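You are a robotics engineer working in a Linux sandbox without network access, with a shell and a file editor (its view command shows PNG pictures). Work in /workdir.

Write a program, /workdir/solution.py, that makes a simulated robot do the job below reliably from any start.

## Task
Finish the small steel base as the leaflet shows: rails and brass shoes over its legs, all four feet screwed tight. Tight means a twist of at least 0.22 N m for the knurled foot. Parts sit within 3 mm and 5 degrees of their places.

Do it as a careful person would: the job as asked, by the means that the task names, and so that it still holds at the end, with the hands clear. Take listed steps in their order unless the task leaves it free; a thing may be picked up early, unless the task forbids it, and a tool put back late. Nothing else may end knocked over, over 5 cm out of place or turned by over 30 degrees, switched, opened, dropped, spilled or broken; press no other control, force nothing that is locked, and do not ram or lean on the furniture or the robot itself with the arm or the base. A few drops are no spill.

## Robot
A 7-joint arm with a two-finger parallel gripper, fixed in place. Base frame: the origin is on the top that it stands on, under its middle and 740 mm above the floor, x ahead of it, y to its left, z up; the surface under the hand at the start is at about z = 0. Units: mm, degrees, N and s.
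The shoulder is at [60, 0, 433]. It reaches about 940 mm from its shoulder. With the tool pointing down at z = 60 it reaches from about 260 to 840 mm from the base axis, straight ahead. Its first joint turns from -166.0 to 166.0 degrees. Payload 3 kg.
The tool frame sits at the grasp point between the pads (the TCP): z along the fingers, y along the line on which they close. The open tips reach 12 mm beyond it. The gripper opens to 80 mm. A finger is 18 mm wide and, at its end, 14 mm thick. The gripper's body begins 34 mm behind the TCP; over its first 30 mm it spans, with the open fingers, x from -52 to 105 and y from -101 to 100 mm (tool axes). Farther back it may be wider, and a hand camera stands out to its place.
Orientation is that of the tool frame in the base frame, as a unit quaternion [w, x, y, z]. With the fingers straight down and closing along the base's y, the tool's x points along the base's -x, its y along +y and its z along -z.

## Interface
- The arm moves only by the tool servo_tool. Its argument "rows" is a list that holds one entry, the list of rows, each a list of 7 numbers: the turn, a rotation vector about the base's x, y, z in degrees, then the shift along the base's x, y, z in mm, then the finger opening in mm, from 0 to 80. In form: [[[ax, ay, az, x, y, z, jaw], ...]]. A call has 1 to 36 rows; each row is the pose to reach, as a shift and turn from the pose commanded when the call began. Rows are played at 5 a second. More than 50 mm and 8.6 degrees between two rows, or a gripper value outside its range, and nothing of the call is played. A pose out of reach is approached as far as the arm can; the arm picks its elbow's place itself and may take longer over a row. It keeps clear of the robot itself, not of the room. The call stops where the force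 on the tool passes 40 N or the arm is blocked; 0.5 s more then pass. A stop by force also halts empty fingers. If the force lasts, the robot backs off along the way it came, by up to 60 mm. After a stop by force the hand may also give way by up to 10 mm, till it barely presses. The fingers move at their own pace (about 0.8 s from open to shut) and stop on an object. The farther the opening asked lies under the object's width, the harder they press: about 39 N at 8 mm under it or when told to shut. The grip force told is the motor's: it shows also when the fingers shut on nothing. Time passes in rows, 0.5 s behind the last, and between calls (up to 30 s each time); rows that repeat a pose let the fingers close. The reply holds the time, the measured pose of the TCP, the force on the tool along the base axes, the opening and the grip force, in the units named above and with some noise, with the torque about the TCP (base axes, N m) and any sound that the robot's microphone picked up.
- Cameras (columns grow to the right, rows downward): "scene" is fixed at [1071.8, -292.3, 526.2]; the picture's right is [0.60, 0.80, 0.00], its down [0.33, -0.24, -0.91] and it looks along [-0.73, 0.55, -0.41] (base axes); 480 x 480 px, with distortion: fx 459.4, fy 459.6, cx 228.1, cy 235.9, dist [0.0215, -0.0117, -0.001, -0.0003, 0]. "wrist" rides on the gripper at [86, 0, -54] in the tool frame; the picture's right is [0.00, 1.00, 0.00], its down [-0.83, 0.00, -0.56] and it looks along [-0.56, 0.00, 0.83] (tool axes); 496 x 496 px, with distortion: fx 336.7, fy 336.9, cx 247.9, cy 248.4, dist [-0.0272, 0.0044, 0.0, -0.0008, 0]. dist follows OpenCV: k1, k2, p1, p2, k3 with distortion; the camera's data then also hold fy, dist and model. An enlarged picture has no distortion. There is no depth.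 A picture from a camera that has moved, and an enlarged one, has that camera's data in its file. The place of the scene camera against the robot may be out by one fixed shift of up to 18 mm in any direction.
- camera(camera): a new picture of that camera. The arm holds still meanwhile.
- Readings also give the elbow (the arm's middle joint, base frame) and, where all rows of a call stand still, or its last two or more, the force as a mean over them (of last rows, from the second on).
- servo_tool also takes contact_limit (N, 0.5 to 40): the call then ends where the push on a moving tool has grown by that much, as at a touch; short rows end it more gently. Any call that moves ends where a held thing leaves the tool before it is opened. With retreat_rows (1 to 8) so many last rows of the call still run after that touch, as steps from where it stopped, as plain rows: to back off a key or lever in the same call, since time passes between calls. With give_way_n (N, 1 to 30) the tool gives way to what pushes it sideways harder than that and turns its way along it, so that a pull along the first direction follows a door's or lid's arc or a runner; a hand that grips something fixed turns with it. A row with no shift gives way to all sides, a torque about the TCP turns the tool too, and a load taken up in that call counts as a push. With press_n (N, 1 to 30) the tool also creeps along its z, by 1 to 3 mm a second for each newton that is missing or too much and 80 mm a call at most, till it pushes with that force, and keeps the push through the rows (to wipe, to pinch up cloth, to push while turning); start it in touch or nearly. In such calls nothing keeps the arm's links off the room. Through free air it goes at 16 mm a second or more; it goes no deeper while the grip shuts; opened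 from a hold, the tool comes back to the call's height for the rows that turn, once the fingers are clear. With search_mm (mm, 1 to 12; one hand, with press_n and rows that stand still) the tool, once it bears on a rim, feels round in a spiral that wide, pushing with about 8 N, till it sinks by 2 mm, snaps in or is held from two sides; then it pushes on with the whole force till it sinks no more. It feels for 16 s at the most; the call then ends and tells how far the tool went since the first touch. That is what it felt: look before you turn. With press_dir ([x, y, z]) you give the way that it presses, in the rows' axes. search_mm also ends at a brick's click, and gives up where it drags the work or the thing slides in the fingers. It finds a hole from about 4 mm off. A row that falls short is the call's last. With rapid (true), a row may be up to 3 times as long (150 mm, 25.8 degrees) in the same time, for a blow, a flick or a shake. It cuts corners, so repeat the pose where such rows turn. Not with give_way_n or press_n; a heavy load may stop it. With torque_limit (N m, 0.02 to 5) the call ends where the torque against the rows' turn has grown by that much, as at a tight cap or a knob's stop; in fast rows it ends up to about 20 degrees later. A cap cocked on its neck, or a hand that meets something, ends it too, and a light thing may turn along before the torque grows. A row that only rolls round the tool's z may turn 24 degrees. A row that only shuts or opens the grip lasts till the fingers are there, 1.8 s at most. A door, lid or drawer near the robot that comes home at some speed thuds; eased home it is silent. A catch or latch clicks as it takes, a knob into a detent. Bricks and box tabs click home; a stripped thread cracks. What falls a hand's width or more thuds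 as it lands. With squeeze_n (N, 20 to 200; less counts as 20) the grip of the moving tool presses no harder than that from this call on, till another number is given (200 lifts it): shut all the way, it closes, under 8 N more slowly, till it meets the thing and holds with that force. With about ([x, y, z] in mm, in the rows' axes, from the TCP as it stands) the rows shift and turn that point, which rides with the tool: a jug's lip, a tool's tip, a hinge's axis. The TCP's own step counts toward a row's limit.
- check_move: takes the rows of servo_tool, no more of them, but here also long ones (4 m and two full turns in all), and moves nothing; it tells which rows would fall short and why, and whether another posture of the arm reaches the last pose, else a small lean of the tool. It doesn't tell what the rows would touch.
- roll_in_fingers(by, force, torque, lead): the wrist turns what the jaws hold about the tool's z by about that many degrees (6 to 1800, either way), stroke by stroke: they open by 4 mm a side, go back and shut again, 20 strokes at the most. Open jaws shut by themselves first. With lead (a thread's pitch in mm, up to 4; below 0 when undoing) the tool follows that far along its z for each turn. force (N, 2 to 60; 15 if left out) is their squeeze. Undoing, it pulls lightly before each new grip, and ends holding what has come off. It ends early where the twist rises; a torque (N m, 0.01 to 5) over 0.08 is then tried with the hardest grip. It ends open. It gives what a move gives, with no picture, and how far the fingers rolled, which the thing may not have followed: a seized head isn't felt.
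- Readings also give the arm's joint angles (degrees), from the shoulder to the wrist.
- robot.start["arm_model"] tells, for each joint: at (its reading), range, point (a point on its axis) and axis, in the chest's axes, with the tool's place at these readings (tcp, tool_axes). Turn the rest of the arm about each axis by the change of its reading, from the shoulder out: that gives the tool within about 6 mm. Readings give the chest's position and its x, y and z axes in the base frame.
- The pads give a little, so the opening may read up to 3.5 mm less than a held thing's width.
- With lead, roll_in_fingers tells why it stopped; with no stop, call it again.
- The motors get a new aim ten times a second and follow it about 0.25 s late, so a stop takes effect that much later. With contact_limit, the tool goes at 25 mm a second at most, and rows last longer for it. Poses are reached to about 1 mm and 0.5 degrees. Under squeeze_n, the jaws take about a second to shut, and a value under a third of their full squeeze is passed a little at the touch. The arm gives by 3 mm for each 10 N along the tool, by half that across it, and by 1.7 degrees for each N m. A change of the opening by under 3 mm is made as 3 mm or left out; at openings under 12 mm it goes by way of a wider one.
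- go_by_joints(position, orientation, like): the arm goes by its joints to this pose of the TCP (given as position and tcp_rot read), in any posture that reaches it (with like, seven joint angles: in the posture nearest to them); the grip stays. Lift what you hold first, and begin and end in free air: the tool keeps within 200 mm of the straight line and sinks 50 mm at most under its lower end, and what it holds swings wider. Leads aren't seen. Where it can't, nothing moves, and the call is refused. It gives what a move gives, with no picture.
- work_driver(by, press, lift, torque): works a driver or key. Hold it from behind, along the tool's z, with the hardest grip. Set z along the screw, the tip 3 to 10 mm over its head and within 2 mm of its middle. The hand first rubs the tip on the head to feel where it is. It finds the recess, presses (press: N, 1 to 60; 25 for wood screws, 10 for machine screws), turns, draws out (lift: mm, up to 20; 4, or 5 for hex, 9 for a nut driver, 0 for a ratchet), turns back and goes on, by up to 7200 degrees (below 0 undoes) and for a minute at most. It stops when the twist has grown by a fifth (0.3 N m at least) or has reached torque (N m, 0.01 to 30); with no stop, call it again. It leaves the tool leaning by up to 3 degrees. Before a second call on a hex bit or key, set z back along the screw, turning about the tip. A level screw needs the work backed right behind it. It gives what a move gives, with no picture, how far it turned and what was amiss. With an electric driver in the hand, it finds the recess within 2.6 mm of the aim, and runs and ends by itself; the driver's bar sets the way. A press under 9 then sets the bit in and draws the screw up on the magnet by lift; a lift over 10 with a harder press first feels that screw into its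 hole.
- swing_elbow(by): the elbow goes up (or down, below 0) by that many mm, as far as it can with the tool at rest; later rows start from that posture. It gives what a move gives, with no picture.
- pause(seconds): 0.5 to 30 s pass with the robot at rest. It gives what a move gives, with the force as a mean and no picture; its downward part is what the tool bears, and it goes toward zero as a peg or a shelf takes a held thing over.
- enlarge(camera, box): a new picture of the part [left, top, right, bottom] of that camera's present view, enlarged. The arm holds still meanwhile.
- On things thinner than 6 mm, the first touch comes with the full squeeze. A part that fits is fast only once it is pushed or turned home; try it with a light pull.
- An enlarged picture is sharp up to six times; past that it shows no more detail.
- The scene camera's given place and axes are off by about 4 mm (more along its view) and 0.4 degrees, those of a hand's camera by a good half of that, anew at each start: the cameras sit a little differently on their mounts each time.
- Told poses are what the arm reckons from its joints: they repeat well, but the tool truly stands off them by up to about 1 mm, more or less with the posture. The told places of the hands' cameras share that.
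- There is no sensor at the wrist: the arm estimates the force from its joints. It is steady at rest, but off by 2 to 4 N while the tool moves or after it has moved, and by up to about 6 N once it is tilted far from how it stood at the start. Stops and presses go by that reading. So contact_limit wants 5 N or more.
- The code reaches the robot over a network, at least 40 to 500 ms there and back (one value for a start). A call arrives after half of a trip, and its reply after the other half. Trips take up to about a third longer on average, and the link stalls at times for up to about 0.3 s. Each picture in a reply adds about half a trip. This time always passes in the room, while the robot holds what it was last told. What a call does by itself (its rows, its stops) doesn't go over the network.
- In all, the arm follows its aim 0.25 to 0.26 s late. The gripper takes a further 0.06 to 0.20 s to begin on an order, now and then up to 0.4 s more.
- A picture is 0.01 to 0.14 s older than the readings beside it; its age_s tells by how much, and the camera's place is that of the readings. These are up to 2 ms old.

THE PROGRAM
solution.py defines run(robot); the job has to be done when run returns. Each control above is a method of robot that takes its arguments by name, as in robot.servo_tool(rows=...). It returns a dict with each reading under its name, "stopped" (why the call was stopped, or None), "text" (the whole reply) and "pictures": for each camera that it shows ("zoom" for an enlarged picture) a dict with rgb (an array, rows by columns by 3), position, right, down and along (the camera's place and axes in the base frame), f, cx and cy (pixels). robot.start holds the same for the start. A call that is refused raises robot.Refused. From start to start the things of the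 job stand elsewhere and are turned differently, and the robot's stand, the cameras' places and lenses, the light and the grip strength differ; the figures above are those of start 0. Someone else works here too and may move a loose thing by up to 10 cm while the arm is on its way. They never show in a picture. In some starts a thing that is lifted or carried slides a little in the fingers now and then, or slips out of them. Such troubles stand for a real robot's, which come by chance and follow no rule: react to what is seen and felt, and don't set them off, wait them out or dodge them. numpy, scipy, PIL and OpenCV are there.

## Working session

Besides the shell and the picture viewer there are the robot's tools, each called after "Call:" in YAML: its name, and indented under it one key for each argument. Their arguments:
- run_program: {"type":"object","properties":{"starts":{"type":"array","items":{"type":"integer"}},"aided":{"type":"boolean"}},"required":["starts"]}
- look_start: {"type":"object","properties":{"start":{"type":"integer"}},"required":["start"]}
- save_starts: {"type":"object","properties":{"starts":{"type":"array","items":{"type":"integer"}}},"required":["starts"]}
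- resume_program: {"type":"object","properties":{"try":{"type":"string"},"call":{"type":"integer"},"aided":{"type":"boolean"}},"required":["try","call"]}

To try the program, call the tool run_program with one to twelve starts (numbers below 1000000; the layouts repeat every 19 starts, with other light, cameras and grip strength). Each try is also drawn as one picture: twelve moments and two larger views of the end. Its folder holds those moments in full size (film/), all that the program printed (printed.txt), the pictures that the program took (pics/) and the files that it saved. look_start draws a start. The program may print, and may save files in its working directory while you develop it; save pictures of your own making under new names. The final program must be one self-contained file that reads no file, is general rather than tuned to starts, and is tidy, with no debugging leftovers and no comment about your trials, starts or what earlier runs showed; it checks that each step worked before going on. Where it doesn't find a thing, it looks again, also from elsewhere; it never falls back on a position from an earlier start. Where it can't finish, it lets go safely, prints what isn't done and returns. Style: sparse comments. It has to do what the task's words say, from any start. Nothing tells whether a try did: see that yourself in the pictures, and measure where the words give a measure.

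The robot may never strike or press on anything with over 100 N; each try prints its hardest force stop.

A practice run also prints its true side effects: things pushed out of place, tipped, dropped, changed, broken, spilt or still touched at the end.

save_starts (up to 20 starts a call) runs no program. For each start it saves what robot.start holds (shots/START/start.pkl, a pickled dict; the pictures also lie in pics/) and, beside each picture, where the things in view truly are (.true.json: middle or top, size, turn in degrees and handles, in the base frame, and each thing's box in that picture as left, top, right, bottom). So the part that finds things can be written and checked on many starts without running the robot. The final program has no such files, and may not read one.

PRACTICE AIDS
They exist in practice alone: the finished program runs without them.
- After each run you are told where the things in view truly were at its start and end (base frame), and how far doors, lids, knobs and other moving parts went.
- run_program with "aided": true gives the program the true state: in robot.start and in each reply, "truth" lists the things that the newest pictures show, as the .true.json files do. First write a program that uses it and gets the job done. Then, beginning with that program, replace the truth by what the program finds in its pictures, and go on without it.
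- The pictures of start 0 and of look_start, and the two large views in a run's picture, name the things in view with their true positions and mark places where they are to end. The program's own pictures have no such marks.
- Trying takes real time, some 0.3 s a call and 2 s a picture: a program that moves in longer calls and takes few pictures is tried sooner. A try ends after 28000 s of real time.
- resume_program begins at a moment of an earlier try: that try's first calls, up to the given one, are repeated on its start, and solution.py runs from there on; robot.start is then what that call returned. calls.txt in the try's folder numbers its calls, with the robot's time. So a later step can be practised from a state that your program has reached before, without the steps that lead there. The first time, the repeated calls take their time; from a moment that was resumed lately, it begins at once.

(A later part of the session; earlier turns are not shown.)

```bash
cd /workdir; cat dev/p0_head.py dev/p1_vision.py
```

```text
"""Finishes the steel base: long rails, short rails, brass shoes, then the four feet."""
import functools
import itertools

import cv2
import numpy as np
from scipy.optimize import least_squares
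from scipy.spatial.transform import Rotation as Rot

LEG_TOP, SPAN_X, SPAN_Y = 140.0, 250.0, 160.0
LEGS = np.array([[x * SPAN_X / 2, y * SPAN_Y / 2, 0] for x, y in ((1, 1), (-1, 1), (-1, -1), (1, -1))])
UP = np.array([0.0, 0.0, 1.0])


def rz(deg):
    return Rot.from_euler("z", deg, degrees=True)


def ry(deg):
    return Rot.from_euler("y", deg, degrees=True)


def wrap(deg, period=360.0):
    return (deg + period / 2) % period - period / 2


def bearing(v):
    return float(np.degrees(np.arctan2(v[1], v[0])))


def norm(v):
    return float(np.linalg.norm(v))


def angle(a, b):
    return float(np.degrees((a * b.inv()).magnitude()))


def slant(v):
    """How far a direction is off straight up."""
    return float(np.degrees(np.arctan2(norm(v[:2]), v[2])))


class Pose:
    def __init__(self, p, R=None):
        self.p = np.array(p, float)
        self.R = Rot.identity() if R is None else R

    def __call__(self, points):
        return self.R.apply(points) + self.p

    def __mul__(self, other):
        return Pose(self(other.p), self.R * other.R)

    def __add__(self, shift):
        return Pose(self.p + shift, self.R)

    def inv(self):
        return Pose(-self.R.inv().apply(self.p), self.R.inv())

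    def axis(self, i):
        return self.R.as_matrix()[:, i]

    @property
    def yaw(self):
        return bearing(self.axis(0))


def spin(R):
    return Pose([0, 0, 0], R)


class Solid:
    """A box, or a cylinder along z, given by its ranges in the pose's axes."""

    def __init__(self, x, y, z, pose=Pose([0, 0, 0]), is_round=False):
        ranges = np.array([r if np.ndim(r) else (-r, r) for r in (x, y, z)], float)
        self.half, self.is_round = np.ptp(ranges, axis=1) / 2, is_round
        self.middle, self.axes = pose(ranges.mean(1)), pose.R.as_matrix()
        self.extent = np.abs(self.axes) @ self.half

    def local(self, points):
        return (points - self.middle) @ self.axes

    def distance(self, points):
        q = np.abs(self.local(points))
        if self.is_round:
            q = np.stack([np.hypot(q[..., 0], q[..., 1]), 0 * q[..., 1], q[..., 2]], -1)
        q = q - self.half
        return np.linalg.norm(np.maximum(q, 0), axis=-1) + np.minimum(q.max(-1), 0)

    def hides(self, eye, points, spare=0.0):
        a, ray = self.local(eye), self.local(points) - self.local(eye) + 1e-9
        near, far = (-self.half - spare - a) / ray, (self.half + spare - a) / ray
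        return np.maximum(np.minimum(near, far).max(-1), 0) < np.minimum(np.maximum(near, far).min(-1), 1)

    def skin(self, step):
        ticks = (np.linspace(-1, 1, int(2 * h / step) + 2) for h in self.half)
        grid = np.stack(np.meshgrid(*ticks), -1).reshape(-1, 3)
        grid = grid[np.abs(grid).max(1) == 1]
        if self.is_round:
            grid[:, :2] /= np.maximum(np.linalg.norm(grid[:, :2], axis=1, keepdims=True), 1)
        return (grid * self.half) @ self.axes.T + self.middle


def gap(points, solids, far=40.0):
    """The least distance between the points and the solids, up to far."""
    low, high = points.min(0), points.max(0)
    for s in solids:
        if (s.middle + s.extent + max(far, 0) > low).all() and (s.middle - s.extent - max(far, 0) < high).all():
            far = min(far, s.distance(points).min())
    return far


def hidden(eye, points, solids, spare=1.0):
    return functools.reduce(np.logical_or, (s.hides(eye, points, spare) for s in solids), np.zeros(len(points), bool))


# ---------------------------------------------------------------- seeing

class View:
    """A picture and its camera; mount corrects the camera's told turn and place."""

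    def __init__(self, picture, mount=np.zeros(6), fingers=()):
        self.picture, self.fingers = picture, list(fingers)
        self.rgb = np.asarray(picture["rgb"], np.float32)
        self.size = self.rgb.shape[0]
        told = Rot.from_matrix(np.array([picture[k] for k in ("right", "down", "along")]).T)
        self.pose = Pose(picture["position"], told) * Pose(mount[3:], Rot.from_rotvec(mount[:3], degrees=True))
        self.eye, self.axes = self.pose.p, self.pose.R.as_matrix()
        self.f = np.array([picture["f"], picture.get("fy", picture["f"])])
        self.centre = np.array([picture["cx"], picture["cy"]])
        self.dist = picture.get("dist")

    @functools.lru_cache(8)
    def smooth(self, blur):
        return cv2.GaussianBlur(np.log(self.rgb + 40.0), (0, 0), blur)

    def project(self, points):
        c = (np.asarray(points, float) - self.eye) @ self.axes
        x, y = (np.clip(c[..., i] / np.maximum(c[..., 2], 1.0), -1.5, 1.5) for i in (0, 1))
        if self.dist is not None:
            k1, k2, p1, p2, k3 = self.dist
            r2 = x * x + y * y
            k = 1 + r2 * (k1 + r2 * (k2 + r2 * k3))
            x, y = x * k + 2 * p1 * x * y + p2 * (r2 + 2 * x * x), y * k + p1 * (r2 + 2 * y * y) + 2 * p2 * x * y
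        return np.stack([x, y], -1) * self.f + self.centre

    def scale(self, point):
        """Pixels per mm at this point."""
        return self.f[0] / max((point - self.eye) @ self.axes[:, 2], 1.0)

    def shows(self, points, margin=2):
        uv = self.project(points)
        return ((uv > margin) & (uv < self.size - 1 - margin)).all(-1)

    def ground(self, z):
        """Where the middle of the view meets this height."""
        return self.eye + self.axes[:, 2] * (z - self.eye[2]) / min(self.axes[2, 2], -0.3) * [1, 1, 0] + UP * (z - self.eye[2])


def sample(image, uv):
    uv = uv.astype(np.float32)
    return cv2.remap(image, uv[..., 0], uv[..., 1], cv2.INTER_LINEAR, borderMode=cv2.BORDER_REPLICATE)


def tones(rgb):
    """Log brightness, redness and blueness: light and colour cast only shift them."""
    c = np.log(rgb + 8.0)
    return np.stack([c.mean(-1), c[..., 0] - c[..., 1], c[..., 2] - c[..., 1]], -1)


class Plan:
    """A picture redrawn from straight above, true to scale at one height, less what the solids hide."""

    def __init__(self, view, centre, half, step, solids=()):
        self.step, self.corner = step, np.array([centre[0] - half, centre[1] - half, centre[2]], float)
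        self.eye, n = view.eye, int(2 * half / step) + 1
        points = self.point(np.stack(np.meshgrid(np.arange(n), np.arange(n)), -1))
        blur = 0.4 * step * view.scale(np.asarray(centre, float))
        rgb = cv2.GaussianBlur(view.rgb, (0, 0), blur) if 0.6 < blur < 12 else view.rgb
        self.rgb, self.in_view = sample(rgb, view.project(points)), view.shows(points)
        self.seen = self.in_view & ~self.shade(solids)

    def point(self, cells):
        cells = np.asarray(cells, float) * self.step
        return self.corner + np.concatenate([cells, 0 * cells[..., :1]], -1)

    def cells(self, points):
        return np.rint((points - self.corner)[:, :2] / self.step).astype(np.int32)

    def flatten(self, points):
        """Where the lines of sight through the points meet this height."""
        drop = np.maximum(self.eye[2] - points[:, 2:], 10.0)
        return self.eye + (points - self.eye) * (self.eye[2] - self.corner[2]) / drop

    def shade(self, solids):
        mask = np.zeros(self.in_view.shape, np.uint8)
        for solid in solids:
            points = solid.skin(solid.half[0] / 2 if solid.is_round else 1e4)
            if points[:, 2].max() > self.corner[2] + 3:
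                points[:, 2] = np.maximum(points[:, 2], self.corner[2])
                cv2.fillConvexPoly(mask, cv2.convexHull(self.cells(self.flatten(points))), 1)
        return mask > 0

    def grain(self):
        """The direction of the edges, as a vector at twice their angle."""
        c = np.log(self.rgb + 25.0)
        gx, gy = (cv2.Sobel(c, cv2.CV_32F, *d, scale=1 / 8) for d in ((1, 0), (0, 1)))
        a, b = (gx * gx - gy * gy).sum(-1), (2 * gx * gy).sum(-1)
        return (np.dstack([a, b]) * (self.seen / (np.hypot(a, b) + 0.003))[..., None]).astype(np.float32)

    def stamp(self, points, weights):
        cells = np.rint(points[:, :2] / self.step).astype(int)
        r = np.abs(cells).max() + 1
        stamp = np.zeros((2 * r + 1, 2 * r + 1), np.float32)
        np.add.at(stamp, (cells[:, 1] + r, cells[:, 0] + r), weights)
        return stamp

    def match(self, points, tangents):
        """How well the outline lies on edges when it is shifted to each cell."""
        twice, weight = 2 * np.arctan2(tangents[:, 1], tangents[:, 0]), np.hypot(*tangents[:, :2].T)
        return sum(cv2.filter2D(self.grain[..., i], -1, self.stamp(points, -f(twice) * weight / weight.sum()),
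                                borderType=cv2.BORDER_CONSTANT) for i, f in enumerate((np.cos, np.sin)))

    def peaks(self, kind, table=None, ease=1.0):
        """Places where the outline and the tint of the kind's top both fit, the best first."""
        if table is not None:
            tint = (kind.tint(*np.moveaxis(tones(self.rgb) - table, -1, 0)) * self.seen).astype(np.float32)
            area = np.vstack([kind.face, kind.around])
            weights = np.repeat([1 / len(kind.face), -1 / len(kind.around)], [len(kind.face), len(kind.around)])
        best, turn = np.full(self.seen.shape, -1.0, np.float32), np.zeros(self.seen.shape)
        for yaw in kind.yaws:
            score = self.match(*map(rz(yaw).apply, kind.edges))
            if table is not None:
                score += cv2.filter2D(tint, -1, self.stamp(rz(yaw).apply(area), weights), borderType=cv2.BORDER_CONSTANT)
            turn[score > best] = yaw
            best = np.maximum(best, score)
        k = 2 * int(kind.apart / self.step) + 1
        rows, cols = np.nonzero((best >= cv2.dilate(best, np.ones((k, k)))) & (best > ease * kind.least))
        return [Pose(self.point([c, r]), rz(turn[r, c])) for r, c in sorted(zip(rows, cols), key=lambda i: -best[i])]

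    def align(self, kind, pose, doubt):
        """Shifts the pose to where its whole outline fits best. Gives how well, and the pose."""
        points, tangents = kind.outline(pose.inv()(self.eye))
        points, ahead = self.flatten(pose(points)), self.flatten(pose(points + 0.2 * tangents))
        n, k = len(self.seen) // 2, int(doubt / self.step)
        score = cv2.GaussianBlur(self.match(points - self.point([n, n]), ahead - points), (0, 0), 0.7)
        score = score[n - k:n + k + 1, n - k:n + k + 1]
        row, col = np.unravel_index(score.argmax(), score.shape)
        nearer = (self.eye[2] - pose(kind.middle)[2]) / (self.eye[2] - self.corner[2])
        return score.max(), pose + np.array([col - k, row - k, 0]) * self.step * nearer


def line(a, b, step=1.5):
    a, b = np.array(a, float), np.array(b, float)
    n = max(int(norm(b - a) / step), 2)
    return a + np.outer(np.linspace(0, 1, n), b - a), np.tile((b - a) / norm(b - a), (n, 1))


def join(*edges):
    return tuple(np.vstack(e) for e in zip(*edges))


def rectangle(length, width, x=0.0, y=0.0, z=0.0, step=1.5, trim=2.0):
    a, b = length / 2, width / 2
    return join(*(line((x + trim - a, y + s * b, z), (x + a - trim, y + s * b, z), step) for s in (-1, 1)),
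                *(line((x + s * a, y + trim - b, z), (x + s * a, y + b - trim, z), step) for s in (-1, 1)))


def circle(radius, x=0.0, y=0.0, z=0.0, n=40):
    t = np.arange(n) * 2 * np.pi / n
    return np.c_[x + radius * np.cos(t), y + radius * np.sin(t), z + 0 * t], np.c_[-np.sin(t), np.cos(t), 0 * t]


def patch(length, width, step=4.0):
    x, y = (np.linspace(-s / 2, s / 2, int(s / step) + 2) for s in (length, width))
    return np.array([[a, b, 0.0] for a in x for b in y])


def crests(view, points, tangents, reach, fewest):
    """Looks reach mm, or fewest pixels, to both sides of an outline for edges that run along it.

    Gives for each point its normal in the picture and its weight, then the steps (px) and the slopes across it.
    """
    uv, scale = view.project(points), view.scale(points.mean(0))
    t = view.project(points + 0.2 * tangents) - uv
    length = np.linalg.norm(t, axis=1, keepdims=True) + 1e-9
    t /= length
    normals, steps = np.c_[-t[:, 1], t[:, 0]], np.linspace(-1, 1, 41) * max(reach * scale, fewest)
    spacing = steps[1] - steps[0]
    image = view.smooth(round(max(1.0, 0.9 * spacing), 1))

    def slopes(uv):
        along = np.linspace(-1, 1, 5) * max(0.4 * scale, 2.0)
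        profile = np.mean([sample(image, (uv + a * t)[:, None] + steps[:, None] * normals[:, None]) for a in along], 0)
        return np.linalg.norm(np.gradient(profile, axis=1), axis=2) * max(1.5, spacing) / spacing

    slope, grain = slopes(uv), np.median(slopes(np.random.default_rng(0).uniform(0, view.size, uv.shape)))
    crest = np.pad((slope[:, 1:-1] >= slope[:, :-2]) & (slope[:, 1:-1] > slope[:, 2:]), ((0, 0), (1, 1)))
    return normals, length[:, 0] / (0.2 * scale), steps, slope, crest, grain


def visible(view, outline, pose, solids):
    points, tangents = outline(pose.inv()(view.eye))
    keep = view.shows(pose(points), 4) & ~hidden(view.eye, pose(points), [*solids, *view.fingers])
    return points[keep], pose.R.apply(tangents[keep])


def support(view, outline, pose, solids=(), give=0.45):
    """The share of the outline that lies on sharp edges, for each direction in the picture."""
    points, tangents = visible(view, outline, pose, solids)
    if len(points) < 12:
        return np.zeros(8)
    normals, weight, steps, slope, crest, grain = crests(view, pose(points), tangents, 4 * give, 9)
    near = np.abs(steps) < give * view.scale(pose(points).mean(0)) + 0.8
    k = int(max(5 / (steps[1] - steps[0]), 4))
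    flanks = np.lib.stride_tricks.sliding_window_view(np.pad(slope, ((0, 0), (k, k)), "edge"), k + 1, 1).min(2)
    found = np.clip(((slope - 2.0 * np.maximum(flanks[:, k:], flanks[:, :-k]) - 1.5 * grain) * crest)[:, near].max(1) / 0.012, 0, 1)
    weight = weight[:, None] * (normals @ circle(1, n=16)[0][:8, :2].T) ** 2
    return found @ weight / (weight.sum(0) + 0.5)


def fit(view, outline, pose, slack, reaches, solids=(), give=0.45):
    """Moves the pose till its outline lies on the picture's edges. Gives the least share found, and the pose.

    slack: how far it may shift (mm) and turn (degrees) along its own axes; reaches: how far edges are sought.
    """
    slack, x = np.array(slack, float), np.zeros(6)

    def moved(x):
        return pose * Pose(x[:3] * slack[:3], Rot.from_rotvec(x[3:] * slack[3:], degrees=True))

    for reach in reaches:
        own, tangents = visible(view, outline, moved(x), solids)
        if len(own) < 12:
            return 0.0, pose
        points, n = moved(x)(own), np.arange(len(own))
        normals, weight, steps, slope, crest, grain = crests(view, points, tangents, reach, 4)
        i = 1 + np.argmax((crest * np.sqrt(np.maximum(slope - 2 * grain, 0)) * np.exp(-(steps / steps[-1]) ** 2))[:, 1:-1], axis=1)
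        left, mid, right = slope[n, i - 1], slope[n, i], slope[n, i + 1]
        uv, scale = view.project(points), view.scale(points.mean(0))
        offset = (steps[i] + (steps[1] - steps[0]) * np.clip(0.5 * (left - right) / (left - 2 * mid + right - 1e-9), -1, 1)) / scale
        jac = np.array([((view.project(moved(x + d)(own)) - uv) * normals).sum(1) for d in np.eye(6) * 0.01]).T / (0.01 * scale)
        weight = weight * np.clip((mid - 2.2 * grain) / 0.02, 0, 1) * crest[n, i] * 30 / (weight.sum() * (0.25 * reach) ** 2)
        step = np.zeros(6)
        for width in np.geomspace(0.6, 0.2, 6) * reach:
            trust = weight / (1 + ((offset - jac @ step) / max(width, 0.7 / scale)) ** 2) ** 2
            step = np.linalg.solve(jac.T @ (jac * trust[:, None]) + np.eye(6), jac.T @ (trust * offset) - x)
        x = x + step
    return support(view, outline, moved(x), solids, give).min(), moved(x)


def best_of(fits):
    return max(fits, key=lambda f: f[0])


def box_edges(size, radius, eye):
    """The edges of a box with rounded edges, its top at z = 0, as seen from the eye."""
    core, middle, edges = size / 2 - radius, -UP * size[2] / 2, []
    for along, signs in itertools.product(range(3), itertools.product((-1, 1), repeat=2)):
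        u, (a, b) = np.eye(3)[along], np.eye(3)[[along - 1, along - 2]] * np.array(signs)[:, None]
        centre = middle + core * (a + b)
        out = np.cross(u, eye - centre)
        out *= np.sign(out @ (a + b)) / (norm(out) + 1e-9)
        faces = [side for side in (a, b) if (eye - centre) @ side > radius]
        if len(faces) == 2:
            front = max(faces, key=lambda side: (eye - centre) @ side)
            out = (a + b + front) / np.sqrt(5)
        if faces:
            points, tangents = line(*(centre + radius * out + s * u * (core - 1) for s in (-1, 1)), 1.0)
            edges.append((points, tangents * (0.5 if len(faces) == 2 or (eye - centre) @ faces[0] < 0.5 * norm(eye) else 1)))
    return join(*edges)


def turned_edges(profile, eye, n):
    """The outline of a convex turned shape, given by radii and heights from the top down, as seen from the eye."""
    corners = np.array([(0, profile[0][1]), *profile, (0, profile[-1][1])], float)
    edges = []
    for before, (r, z), after in zip(corners, corners[1:], corners[2:]):
        points, tangents = circle(r, z=z, n=n)
        out, up = points[:, :2] @ eye[:2] / r - r, eye[2] - z
        faces = [dr * up - dz * out > 0 for dr, dz in ((r, z) - before, after - (r, z))]
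        edges.append((points[faces[0] != faces[1]], tangents[faces[0] != faces[1]]))
        if after[0] == r and norm(eye[:2]) > max(r, 0.25 * abs(up)):
            for side in (-1, 1):
                p = rz(bearing(eye) + side * np.degrees(np.arccos(r / norm(eye[:2])))).apply([r, 0, 0])
                edges.append(line(p + UP * z, p + UP * after[1], 1.3))
    return join(*edges)


def foot_outline(eye):
    edges, others = [], []
    for profile, n in (([(16.5, 0), (18, -2), (18, -14)], 80), ([(8.5, -16), (8.5, -20)], 36),
                       ([(3.7, -21), (3.7, -33.5), (2.9, -35)], 18)):
        points, tangents = turned_edges(profile, eye, n)
        rays = points[:, None] + np.linspace(1, 45, 30)[:, None] * ((eye - points) / norm(eye))[:, None]
        keep = ~np.any([s.distance(rays).min(1) < 0.5 for s in others] or [np.zeros(len(points))], axis=0)
        edges.append((points[keep], tangents[keep]))
        others.append(Solid(profile[1][0], profile[1][0], (profile[-1][1], profile[0][1]), is_round=True))
    return join(*edges)


def shoe_outline(eye):
    edges, height, aside = [box_edges(SHOE.size, 1.3, eye)], SHOE.size[2], norm(eye[:2])
    if eye[2] > 0.2 * aside:
        edges.append(circle(4.87, n=60))
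    if -height - eye[2] > 0.2 * aside:
        edges.append(rectangle(25.4, 25.4, z=-height, step=2.0))
    return join(*edges)


def soft(x):
    return np.clip(0.5 + x, 0.0, 1.0)


class Kind:
    """A sort of thing. Its frame lies in the middle of its top face, with x along its length.

    edges, face and tint describe its top; rests lists how it can lie: its tilt and the height of its middle.
    """

    def __init__(self, name, size, edges, tint=None, yaws=(0,), least=1.0, step=2.0, apart=16.0, holes=(), face=None,
                 outline=None, rests=None, middle=None):
        self.name, self.size, self.edges, self.tint, self.yaws = name, np.array(size, float), edges, tint, yaws
        self.least, self.step, self.apart, self.outline = least, step, apart, outline or (lambda eye: edges)
        self.middle, self.rests = -UP * (middle or size[2] / 2), rests or [(0, size[2] / 2)]
        self.face = patch(size[0] - 6, size[1] - 6) if face is None else face
        self.around = rectangle(size[0] + 12, size[1] + 12, step=4)[0]
        for x, width in holes:
            self.face = self.face[np.abs(self.face - [x, 0, 0]).max(1) > width / 2 + 2]
            self.around = np.vstack([self.around, patch(width - 5, width - 5, 3) + [x, 0, 0]])

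    def lying(self, xy, yaw, tilt, height):
        return Pose([xy[0], xy[1], height], rz(yaw) * ry(tilt)) * Pose(-self.middle)


def rail_outline(span, upper, lower, eye):
    """upper and lower are the weights of the two edges of a wall that is in view."""
    edges, drop = [], 13 / (max(eye[2], 1) + 13)
    for x, half, facing in ((0, (span / 2 + 28, 22), 1), (span / 2, (13, 13), -1), (-span / 2, (13, 13), -1)):
        for out in np.array([[1, 0, 0], [-1, 0, 0], [0, 1, 0], [0, -1, 0]]):
            middle, along = [x, 0, -0.55] + out * [*half, 0], np.cross(UP, out) * [half[0] - 1.5, half[1] - 1.5, 0]
            points, tangents = line(middle - along, middle + along, 1.0 if facing < 0 or out[0] else 2.5)
            wall = facing * (eye - middle) @ out * drop > 0.7
            edges.append((points, tangents * (upper if wall else 1)))
            if wall:
                through = np.abs(points + (eye - points) * drop - [x, 0, 0])[:, :2].max(1) < (12.3 if facing < 0 else 1e4)
                edges.append((points[through] - 12.9 * UP, tangents[through] * lower))
    return join(*edges)


def rail(name, span, weights, tint):
    holes = [(s * span / 2, 26) for s in (-1, 1)]
    edges = join(rectangle(span + 55.6, 43.6), *(rectangle(w, w, x, step=0.8) for x, w in holes))
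    return Kind(name, (span + 56, 44, 14), edges, tint, range(0, 180, 3), 0.85, 2.5, 30, holes,
                outline=functools.partial(rail_outline, span, *weights))


LONG = rail("long walnut rail", SPAN_X, (0.35, 1.0),
            lambda light, red, blue: soft(-5 * light - 1.2) * soft(20 * red - 0.8) * soft(10 * blue + 2))
SHORT = rail("short maple rail", SPAN_Y, (1.0, 0.25),
             lambda light, red, blue: np.clip(2 * light - 5 * blue, -0.4, 1.2) * soft(10 * blue + 3))
SHOE = Kind("brass shoe", (29.95, 29.95, 34.6), join(rectangle(29.8, 29.8, step=1), circle(4.87, n=60)),
            lambda light, red, blue: np.maximum(soft(-8 * blue - 1.4), soft(6 * light - 1.8)),
            range(0, 90, 10), 1.1, 1.5, holes=[(0, 8)], outline=shoe_outline, rests=[(0, 17.3), (90, 15), (180, 17.3)])
FOOT = Kind("foot", (36, 36, 35), circle(17.5),
            lambda light, red, blue: 2 * soft(-6 * light - 1.2) * soft(20 * blue - 2) * soft(20 * red + 3.4),
            face=join(circle(5, n=8), circle(10, n=16), circle(14, n=16))[0], least=1.2,
            outline=foot_outline, rests=[(0, 27), (96, 18), (180, 8)], middle=8)
RACK = Kind("rack", (240, 40, 19), rectangle(240, 40), lambda light, red, blue: soft(-15 * red - 2.4),
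            range(0, 180, 4), 1.0, 3.0, 100)
BASE = Kind("base", (274, 184, LEG_TOP),
            join(*(line((-105, s * y, 0), (105, s * y, 0)) for s in (-1, 1) for y in (69, 91)),
                 *(line((s * x, -60, 0), (s * x, 60, 0)) for s in (-1, 1) for x in (114, 136))),
            yaws=range(0, 180, 3), least=0.45, apart=60)
RING = Kind("ring", (13, 13, 1), join(circle(6.5), circle(4.15)), least=0.4, step=0.4, apart=5)
BORE = Kind("shoe's bore", (10, 10, 1), circle(4.87, n=60), least=0.35, step=0.4, apart=5)
HEAD = Kind("foot's head", (36, 36, 14), circle(17), least=0.25, step=0.8, apart=6,
            outline=functools.partial(turned_edges, [(16.5, 0), (18, -2), (18, -14)], n=80))
RAILS = (LONG, SHORT)
```

```bash
cd /workdir; cat dev/p2_arm.py dev/p3_room.py
```

```text
# ---------------------------------------------------------------- moving

class Trouble(Exception):
    """A step didn't work."""


class Missing(Trouble):
    """A thing isn't where it was looked for."""


def tool(yaw, tilt=0.0):
    """Fingers down with the camera looking towards yaw; tilt swings the fingers away from there, the camera up."""
    return rz(yaw) * ry(180 + tilt)


def fingers(jaw, pose=Pose([0, 0, 0])):
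    return [Solid(x, (s * jaw / 2, s * (jaw / 2 + thick)), z, pose)
            for s in (-1, 1) for x, thick, z in ((9.5, 14, (-6, 12)), (10.5, 19, (-20, -6)), (11, 26, (-37, -20)))]


@functools.lru_cache
def finger_skin(jaw):
    return np.vstack([s.skin(6) for s in fingers(jaw)])


PALM = np.vstack([s.skin(14) for s in (
    Solid(23, 102, (-60, -34)), Solid(30, 101, (-103, -60)), Solid((-52, -30), 17, (-98, -56)),
    Solid((30, 75), 22, (-90, -56)), Solid((75, 108), 22, (-90, -46)), Solid(25, 90, (-160, -103)),
    Solid(47, 47, (-260, -103), is_round=True))])
WRIST = np.vstack([52 * Rot.random(50, random_state=y).apply(UP) + [0, y - 6, 0] for y in (0, 42, 84)])
UPPER_ARM, FOREARM, FOLDED, CRUISE = 326.6, 392.8, 214.0, 305.0
FELL_SHORT = "it fell short"


def blend(a, b, t):
    return Pose(a.p + t * (b.p - a.p), Rot.from_rotvec(t * (b.R * a.R.inv()).as_rotvec()) * a.R)


def steps(path, mm, deg):
    """Poses along path(0..1), easing in and out, no farther apart than given."""
    n = 1
    while True:
        t = np.linspace(0, 1, n + 1)
        poses = [path(s) for s in t - 0.6 * np.sin(2 * np.pi * t) / (2 * np.pi)]
        worst = max(max(norm(a.p - b.p) / mm, angle(a.R, b.R) / deg) for a, b in zip(poses, poses[1:]))
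        if worst <= 1:
            return poses[1:]
        n = max(n + 1, int(n * worst))


def straight(*poses, mm=40.0, deg=8.0):
    return [p for a, b in zip(poses, poses[1:]) for p in steps(functools.partial(blend, a, b), mm, deg)]


class Arm:
    """goal is the pose last commanded, at the one last measured."""

    def __init__(self, robot):
        self.robot = robot
        self.read(robot.start)
        self.goal, self.jaw = self.at, 80.0
        self.shoulder = np.array(robot.start["chest position"]) + robot.start["arm_model"]["point"][1]
        self.camera = self.at.inv() * View(robot.start["pictures"]["wrist"]).pose

    def read(self, reply):
        w, x, y, z = reply["tcp_rot"]
        self.at, self.opening = Pose(reply["position"], Rot.from_quat([x, y, z, w])), reply["opening"]
        self.joints = np.array(reply["joint angles"])
        return reply["stopped"] if "stopped" in reply else None

    def rows(self, poses):
        return [[[*map(float, (p.R * self.goal.R.inv()).as_rotvec(degrees=True)), *map(float, p.p - self.goal.p),
                  float(self.jaw)] for p in poses]]

    def play(self, poses, jaw=None, may_stop=False, **options):
        """Runs the poses. Gives why they were stopped, or None."""
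        self.jaw = self.jaw if jaw is None else jaw
        for i in range(0, len(poses), 36):
            path = [self.goal, *poses[i:i + 36]]
            stopped = self.read(self.robot.servo_tool(rows=self.rows(path[1:]), **options))
            self.goal = path[-1]
            if stopped and "row's line" in stopped:
                passed = (blend(a, b, t) for a, b in zip(path, path[1:]) for t in np.linspace(0, 1, 9))
                self.goal = min(passed, key=lambda p: norm(p.p - self.at.p) + angle(p.R, self.at.R))
            if (stopped and "row's line" not in stopped) or norm(self.at.p - self.goal.p) > 7:
                self.goal, stopped = self.at, stopped or FELL_SHORT
            if stopped and not may_stop:
                raise Trouble("the arm was stopped: " + stopped.split(";")[0])
            if stopped:
                return stopped
        return None

    def move(self, *poses, mm=40.0, deg=8.0, rest=0, **options):
        return self.play(straight(self.goal, *poses, mm=mm, deg=deg) + [poses[-1]] * rest, **options)

    def feel(self, *poses, limit=6.0):
        """Goes slowly till something is touched. Tells whether it was."""
        stopped = self.move(*poses, mm=4.0, deg=2.0, rest=1, may_stop=True, contact_limit=limit)
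        if stopped and "as much as was asked" not in stopped:
            raise Trouble("the arm was stopped: " + stopped.split(";")[0])
        return bool(stopped)

    def grip(self, jaw):
        self.play([self.goal] * 4, jaw=jaw)

    def trim(self):
        """At rest in free air: takes in part of what lies between the commanded and the measured pose."""
        self.goal = Pose(blend(self.goal, self.at, 0.45).p, blend(self.goal, self.at, 0.3).R)

    def polar(self, pose):
        """Radius, bearing and height about the shoulder, then the hand's roll and lean against that bearing."""
        d = pose.p - self.shoulder
        local = rz(-bearing(d)) * pose.R * ry(180)
        q = local.as_quat()
        roll = wrap(np.degrees(2 * np.arctan2(q[2], q[3])) - 45) + 45
        return np.r_[norm(d[:2]), bearing(d), pose.p[2], roll, (local * rz(-roll)).as_rotvec()]

    def unpolar(self, v):
        return Pose(self.shoulder * [1, 1, 0] + rz(v[1]).apply([v[0], 0, v[2]]),
                    rz(v[1]) * Rot.from_rotvec(v[4:]) * rz(v[3]) * ry(180))

    def arc(self, *poses, mm=45.0):
        """Round the robot rather than through it, and the way round that the wrist can roll."""
        marks = [self.polar(p) for p in poses]
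        return [self.unfold(p, FOLDED) for a, b in zip(marks, marks[1:])
                for p in steps(lambda t: self.unpolar(a + t * (b - a)), mm, 8.0)]

    def unfold(self, pose, distance=FOLDED + 12):
        """The pose, moved outward where the arm can't fold that far."""
        while norm(self.wrist(pose) - self.shoulder) < distance:
            pose = pose + rz(bearing(pose.p - self.shoulder)).apply([3.0, 0, 0])
        return pose

    def above(self, pose, radius=330.0, height=CRUISE):
        """The place at cruising height from which the hand comes down to this pose."""
        v = self.polar(pose)
        v[0], v[2], v[3] = np.clip(v[0], radius, 760), max(v[2], height), np.clip(v[3], -103, 193)
        return self.unpolar(v)

    def wrist(self, pose):
        back = pose.p - 207 * pose.axis(2)
        inward = np.cross(pose.axis(2), np.cross(back - self.shoulder, UP))
        return back + 88 * inward / norm(inward)

    def body(self, pose):
        """Points all over the hand, less its fingers, and the wrist."""
        return np.vstack([pose(PALM), self.wrist(pose) + rz(bearing(pose.p - self.shoulder)).apply(WRIST)])

    def spare(self, pose):
        """About how many mm the pose lies inside the arm's reach."""
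        distance = norm(self.wrist(pose) - self.shoulder)
        return min(1.5 * (distance - FOLDED), UPPER_ARM + FOREARM - 2 - distance, 3 * (148 - abs(self.polar(pose)[3] - 45)))

    def posture(self, pose):
        """The joint angles for the pose, roughly, with the elbow straight up."""
        w, a, b = self.wrist(pose) - self.shoulder, UPPER_ARM, FOREARM
        d, z = norm(w), rz(-bearing(w)).apply(pose.axis(2))
        lift, fold = np.degrees(np.arccos(np.clip([(a * a + d * d - b * b) / (2 * a * d),
                                                   (a * a + b * b - d * d) / (2 * a * b)], -1, 1)))
        shoulder, elbow = slant(w) - lift - 14.6, 206.7 - fold
        wrist = 180 - shoulder - elbow - np.degrees(np.arctan2(z[0], -z[2]))
        return np.array([bearing(w), shoulder, 0, elbow, 0, wrist, -self.polar(pose)[3]])

    def astray(self):
        """How far the elbow has wandered from straight up, in degrees of the joints that swing it."""
        return np.abs(self.joints - self.posture(self.at))[[0, 2]].max()

    def cruise(self, path, jaw=None):
        """Plays a path that ends high up, and there brings back the elbow, which wanders as the hand rolls."""
        stopped = self.play(path, jaw, may_stop=True)
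        if stopped and (stopped != FELL_SHORT or self.at.p[2] < CRUISE - 30):
            raise Trouble("the arm was stopped: " + stopped.split(";")[0])
        if stopped or self.astray() > 22:
            try:
                reply = self.robot.go_by_joints(position=path[-1].p.tolist(), like=self.posture(path[-1]).tolist(),
                                                orientation=np.roll(path[-1].R.as_quat(), 1).tolist())
                note('unwind', stopped, self.joints.round(), reply['joint angles'])  # DBG
                stopped = self.read(reply)
                self.goal = self.at if stopped else path[-1]
            except self.robot.Refused:
                note('unwind refused', self.joints.round())  # DBG
                pass
        if stopped:
            raise Trouble("the arm was stopped: " + stopped.split(";")[0])

    def can_follow(self, poses):
        poses = [poses[i] for i in sorted(set(np.linspace(0, len(poses) - 1, 36).astype(int)))]
        try:
            return "would fall short" not in self.robot.check_move(rows=self.rows(poses))["text"]
        except self.robot.Refused:
            return False


class Eyes:
    def __init__(self, arm):
        self.arm, self.robot, self.mount = arm, arm.robot, np.zeros(6)
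        self.lens = self.robot.start["pictures"]["wrist"]

    def expected(self, pose):
        """The view that the hand's camera has from this pose of the tool."""
        camera = pose * self.arm.camera
        right, down, along = camera.R.as_matrix().T
        picture = dict(self.lens, position=camera.p, right=right, down=down, along=along)
        return View(picture, self.mount, fingers(self.arm.opening, pose))

    def taken(self, picture):
        self.arm.at = View(picture).pose * self.arm.camera.inv()
        return View(picture, self.mount, fingers(self.arm.opening, self.arm.at))

    def wide(self):
        return self.taken(self.robot.camera(camera="wrist")["pictures"]["wrist"])

    def zoom(self, points, margin):
        """An enlarged view of these points and that many mm about them."""
        view, points = self.expected(self.arm.at), np.atleast_2d(points)
        uv = np.clip(view.project(points), 0, view.size)
        half = np.ptp(uv, axis=0).max() / 2 + margin * view.scale(points.mean(0))
        if half > 0.4 * view.size:
            return self.wide()
        half = int(max(half, view.size / 12 + 1))
        u, v = np.clip((uv.min(0) + uv.max(0)) / 2, half, view.size - half).astype(int).tolist()
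        reply = self.robot.enlarge(camera="wrist", box=[u - half, v - half, u + half, v + half])
        return self.taken(reply["pictures"]["zoom"])

    def post(self, point, yaw, tilt, distance, slope, side=0.0):
        """The tool's pose with the camera that far from the point, looking at it slope degrees off the vertical."""
        eye = point + (rz(yaw) * ry(-slope)).apply([0, side, distance])
        return Pose(eye - tool(yaw, tilt).apply(self.arm.camera.p), tool(yaw, tilt))

    def spot(self, kind, point, doubt):
        """Finds a round thing near the point. Gives its place and the view, or None."""
        reach = doubt + kind.size[0] / 2 + 2
        view = self.zoom(point, reach + 2)
        slack = (4, 4, 5, 0, 0, 0) if kind is HEAD else (2, 2, 0, 0, 0, 0)
        for pose in Plan(view, point, reach, kind.step).peaks(kind)[:3]:
            share, pose = fit(view, kind.outline, pose, slack, (2.5, 1.5) * (kind is HEAD) + (1.0, 0.6, 0.4))
            note('spot', kind.name, round(share, 2), (pose.p - point).round(1))  # DBG
            if share > 0.5:
                return pose.p, view
        return None

    def calibrate(self, ring, go):
        """Looks at one leg's ring from all round to learn how the camera truly sits on the hand."""
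        ahead, sights = bearing(ring - self.arm.shoulder), []
        for yaw, *rest in ((180, 34, 330, 0, 0), (180, 0, 130, 15, 0), (90, 0, 130, 45, 0), (90, 0, 230, 12, 80),
                           (0, 0, 130, 15, -45), (0, -15, 150, 50, 0), (0, 25, 130, 0, 0), (-85, 0, 130, 15, 0),
                           (-85, 0, 130, 50, 40)):
            pose = self.post(ring, ahead + yaw, *rest)
            if self.arm.spare(pose) > 0:
                go(pose)
                found = self.spot(RING, ring, 10)
                if found:
                    sights.append((found[1].picture, found[1].project(found[0])))
        if len(sights) < 6:
            raise Trouble("the leg's ring wasn't seen often enough to check the camera")

        def misses(x):
            views = [View(picture, x[:6]) for picture, _ in sights]
            off = [(v.project(x[6:]) - uv) / v.scale(x[6:]) for v, (_, uv) in zip(views, sights)]
            return np.r_[np.ravel(off) / 0.12, x[:3] / 0.4, x[3:6] / 2.5, (x[8] - LEG_TOP) / 1.0]

        self.mount = least_squares(misses, np.r_[np.zeros(6), ring], loss="soft_l1").x[:6]
        note('calib', len(sights), self.mount)  # DBG


# ---------------------------------------------------------------- what is where

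STAND = [Solid((-190, 150), (-125, 217), (60, 100)), Solid(125, 125, (0, 60), is_round=True),
         Solid((-187, -133), (143, 197), (100, 1200), is_round=True), Solid((-100, 135), 85, (100, 520))]
BEHIND = [((-520, -80), (150, 400), (-140, 130)), (1500, (370, 500), (-140, 1000))]  # kept free for the leaflet and the wall
SLOTS = {LONG: [Pose([0, s * SPAN_Y / 2, -46]) for s in (-1, 1)],
         SHORT: [Pose([s * SPAN_X / 2, 0, -32], rz(90)) for s in (-1, 1)],
         SHOE: [Pose(leg + 2.6 * UP) for leg in LEGS],
         FOOT: [Pose(leg + 22.6 * UP) for leg in LEGS]}


class Part:
    def __init__(self, kind, pose):
        self.kind, self.pose = kind, pose

    @property
    def middle(self):
        return self.pose(self.kind.middle)

    @property
    def lean(self):
        return slant(self.pose.axis(2))

    def solids(self):
        length, width, height = self.kind.size
        if self.kind is FOOT:
            return [Solid(r, r, z, self.pose, True) for r, z in ((18, (-14, 0)), (8.5, (-20, -14)), (4, (-35, -20)))]
        if self.kind is BASE:
            return [Solid(length / 2, width / 2, (-height, 23 - height), self.pose)] + [
                Solid(r, r, z, self.pose * Pose(leg)) for leg in LEGS for r, z in ((19, (-68, -60)), (12, (-height, 0)))]
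        return [Solid(length / 2, width / 2, (-height, 0), self.pose)]

    def skin(self, step=9.0):
        return np.vstack([s.skin(step) for s in self.solids()])

    def overlaps(self, solids):
        return gap(np.vstack([self.skin(), self.middle]), solids) < -4


class Room:
    """The base (its pose lies amid the tops of its legs), the filled slots, the loose parts and the bare table."""
    CELL, CORNER = 5.0, np.array([-550.0, -900.0])

    def __init__(self, eyes):
        self.eyes, self.base, self.rack, self.fixed = eyes, None, None, list(STAND)
        self.filled, self.loose, self.table = set(), [], np.zeros((361, 361), bool)

    def open_slots(self, kind):
        return [i for i in range(len(SLOTS[kind])) if (kind, i) not in self.filled]

    def slot(self, kind, i):
        return self.base * SLOTS[kind][i]

    def parts(self, kind):
        return [p for p in self.loose if p.kind is kind]

    def missing(self, kind):
        return len(self.open_slots(kind)) - len(self.parts(kind))

    def solids(self, *without):
        parts = [Part(kind, pose) for kind, pose in ((BASE, self.base), (RACK, self.rack)) if pose]
        parts += [Part(kind, self.slot(kind, i)) for kind, i in self.filled]
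        return self.fixed + [s for p in parts + self.loose if p not in without for s in p.solids()]

    def cells(self, points):
        return np.clip(np.rint((points[..., :2] - self.CORNER) / self.CELL), 0, len(self.table) - 1).astype(np.int32)

    def elbow_room(self, solids=()):
        """A function that tells how far points lie from anything but bare table."""
        bare = cv2.morphologyEx(self.table.astype(np.uint8), cv2.MORPH_CLOSE, np.ones((5, 5), np.uint8))
        for solid in solids:
            cv2.fillConvexPoly(bare, cv2.convexHull(self.cells(solid.skin(1e4 if not solid.is_round else 8))), 0)
        distance = cv2.distanceTransform(bare, cv2.DIST_L2, 5) * self.CELL
        return lambda points: distance.T[tuple(np.moveaxis(self.cells(points), -1, 0))]

    def fit_rails(self, view):
        """Refits the base by the rails that are on it. Tells whether they were seen."""
        def outline(eye):
            edges = []
            for kind, slot in ((kind, SLOTS[kind][i]) for kind, i in self.filled if kind in RAILS):
                points, tangents = kind.outline(slot.inv()(eye))
                keep = ~hidden(eye, slot(points), [s for s in solids if s.middle[2] + s.extent[2] > slot.p[2] + 1])
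                edges.append((slot(points[keep]), slot.R.apply(tangents[keep])))
            return join(*edges)

        solids = [s for kind, i in self.filled for s in Part(kind, SLOTS[kind][i]).solids()]
        solids += [Solid(14, 14, (-60, 0), Pose(leg)) for leg in LEGS]
        share, pose = fit(view, outline, self.base, (4, 4, 0, 0, 0, 2), (6, 3, 1.5), give=1.0)
        note('fit_rails', round(share, 2), pose.p, round(pose.yaw, 1))  # DBG
        if share > 0.5:
            self.base = pose
        return share > 0.5

    def locate(self, part, view):
        """Refits a part that lies about where it was. Tells whether it is there."""
        kind, solids, upward = part.kind, self.solids(part), np.abs(part.pose.R.inv().apply(UP))
        plan = Plan(view, part.middle, kind.size[0] / 2 + 45, 0.8, solids + view.fingers)
        flat = kind is not FOOT and upward.max() > 0.9999
        slack = (*(3 - 2.2 * upward), *(3 * upward if flat else (3, 3, 3 * (kind is not FOOT))))
        share, pose = best_of(fit(view, kind.outline, start, slack, (2.5, 1.2, 0.6), solids, 0.6)
                              for start in (part.pose, plan.align(kind, part.pose, 9)[1]))
        note('locate', part.kind.name, round(share, 2), (pose.p - part.pose.p).round(1))  # DBG
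        if share > 0.62:
            part.pose = pose
        return share > 0.62

    def identify(self, kind, pose, *without):
        """Takes a closer look at what may be a part, and finds how it lies. Gives the part or None."""
        solids, middle, fits = self.solids(*without), pose(kind.middle), []
        view = self.eyes.zoom(Part(kind, pose).skin(1e4), 30)
        plan, ray = Plan(view, middle, kind.size[0] / 2 + 40, 1.0, solids + view.fingers), middle - view.eye
        for tilt, height in kind.rests:
            at = view.eye + ray * (height - view.eye[2]) / ray[2]
            yaws = (pose.yaw + np.arange(-3, 4) if kind in RAILS else range(0, 360, 15) if 0 < tilt < 180 else
                    range(0, 90, 10) if kind is SHOE else [0])
            aligned = sorted((plan.align(kind, kind.lying(at, yaw, tilt, height), 16) for yaw in yaws), key=lambda a: -a[0])
            for _, start in aligned[:3 if 0 < tilt < 180 else 1]:
                upward = np.abs(start.R.inv().apply(UP))
                slack = (*(3 - 2.2 * upward), *((4, 4, 0) if kind is FOOT else 4 * upward))
                share, found = fit(view, kind.outline, start, slack, (2.5, 1.2, 0.7), solids, 0.7)
                if kind in RAILS and share < 0.65:
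                    share, found = fit(view, kind.outline, start, (10, 8, 15, 6, 8, 3), (8, 4, 2, 1.2), solids, 0.7)
                    share -= 0.1
                seen = len(visible(view, kind.outline, found, solids)[0]) / len(kind.outline(found.inv()(view.eye))[0])
                fits.append((share - 0.08 * (tilt > 0) - max(0.6 - seen, 0), Part(kind, found)))
        share, part = best_of(fits)
        note('identify', kind.name, np.round([f[0] for f in fits], 2), part.middle.round(0), round(part.lean))  # DBG
        return part if share > 0.62 else None

    def scan(self, ease=1.0):
        """From high up: drops the parts that are gone and adds those that are new."""
        view = self.eyes.wide()
        centre = view.ground(0)
        near = Plan(view, centre, 330, 3, self.solids() + view.fingers)
        table = np.median(tones(near.rgb)[near.seen], axis=0)

        def peaks(kind, solids, ease=1.0):
            return Plan(view, centre + UP * kind.size[2], 520, kind.step, solids + view.fingers).peaks(kind, table, ease)

        if self.rack is None:
            self.rack = next(iter(peaks(RACK, self.solids(*self.loose))), None)
        for kind in filter(self.open_slots, SLOTS):
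            found = peaks(kind, self.solids(*self.loose), ease)
            for part in self.parts(kind):
                skin = part.skin(30)
                in_sight = view.shows(skin, 10) & ~hidden(view.eye, skin, self.solids(*self.loose) + view.fingers)
                stays = part.lean < 15 and any(
                    norm((p.p - part.pose.p)[:2]) < 4 and (kind is FOOT or abs(wrap(p.yaw - part.pose.yaw, 90)) < 8)
                    for p in found)
                if not stays and in_sight.mean() > 0.6:
                    again = self.identify(kind, part.pose, part)
                    self.loose.remove(part)
                    self.loose += [again] if again else []
            tries = 2 + 2 * self.missing(kind)
            for pose in found:
                guess = Part(kind, pose)
                known = [s for p in self.loose if p.kind is kind or p.kind not in RAILS for s in p.solids()]
                if tries and self.missing(kind) > 0 and not guess.overlaps(known + STAND):
                    tries -= 1
                    part = self.identify(kind, pose)
                    if part and not part.overlaps(known):
                        self.loose.append(part)
        whole = Plan(view, [*(self.CORNER + 900), 0], 900, self.CELL, view.fingers)
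        light, red, blue = np.moveaxis(tones(whole.rgb) - table, -1, 0)
        wood = (np.abs(red) < 0.07) & (np.abs(blue + 0.03) < 0.1) & (light > -1.1) & (light < 0.4)
        self.table |= whole.seen & (wood | whole.shade(self.solids()))
```

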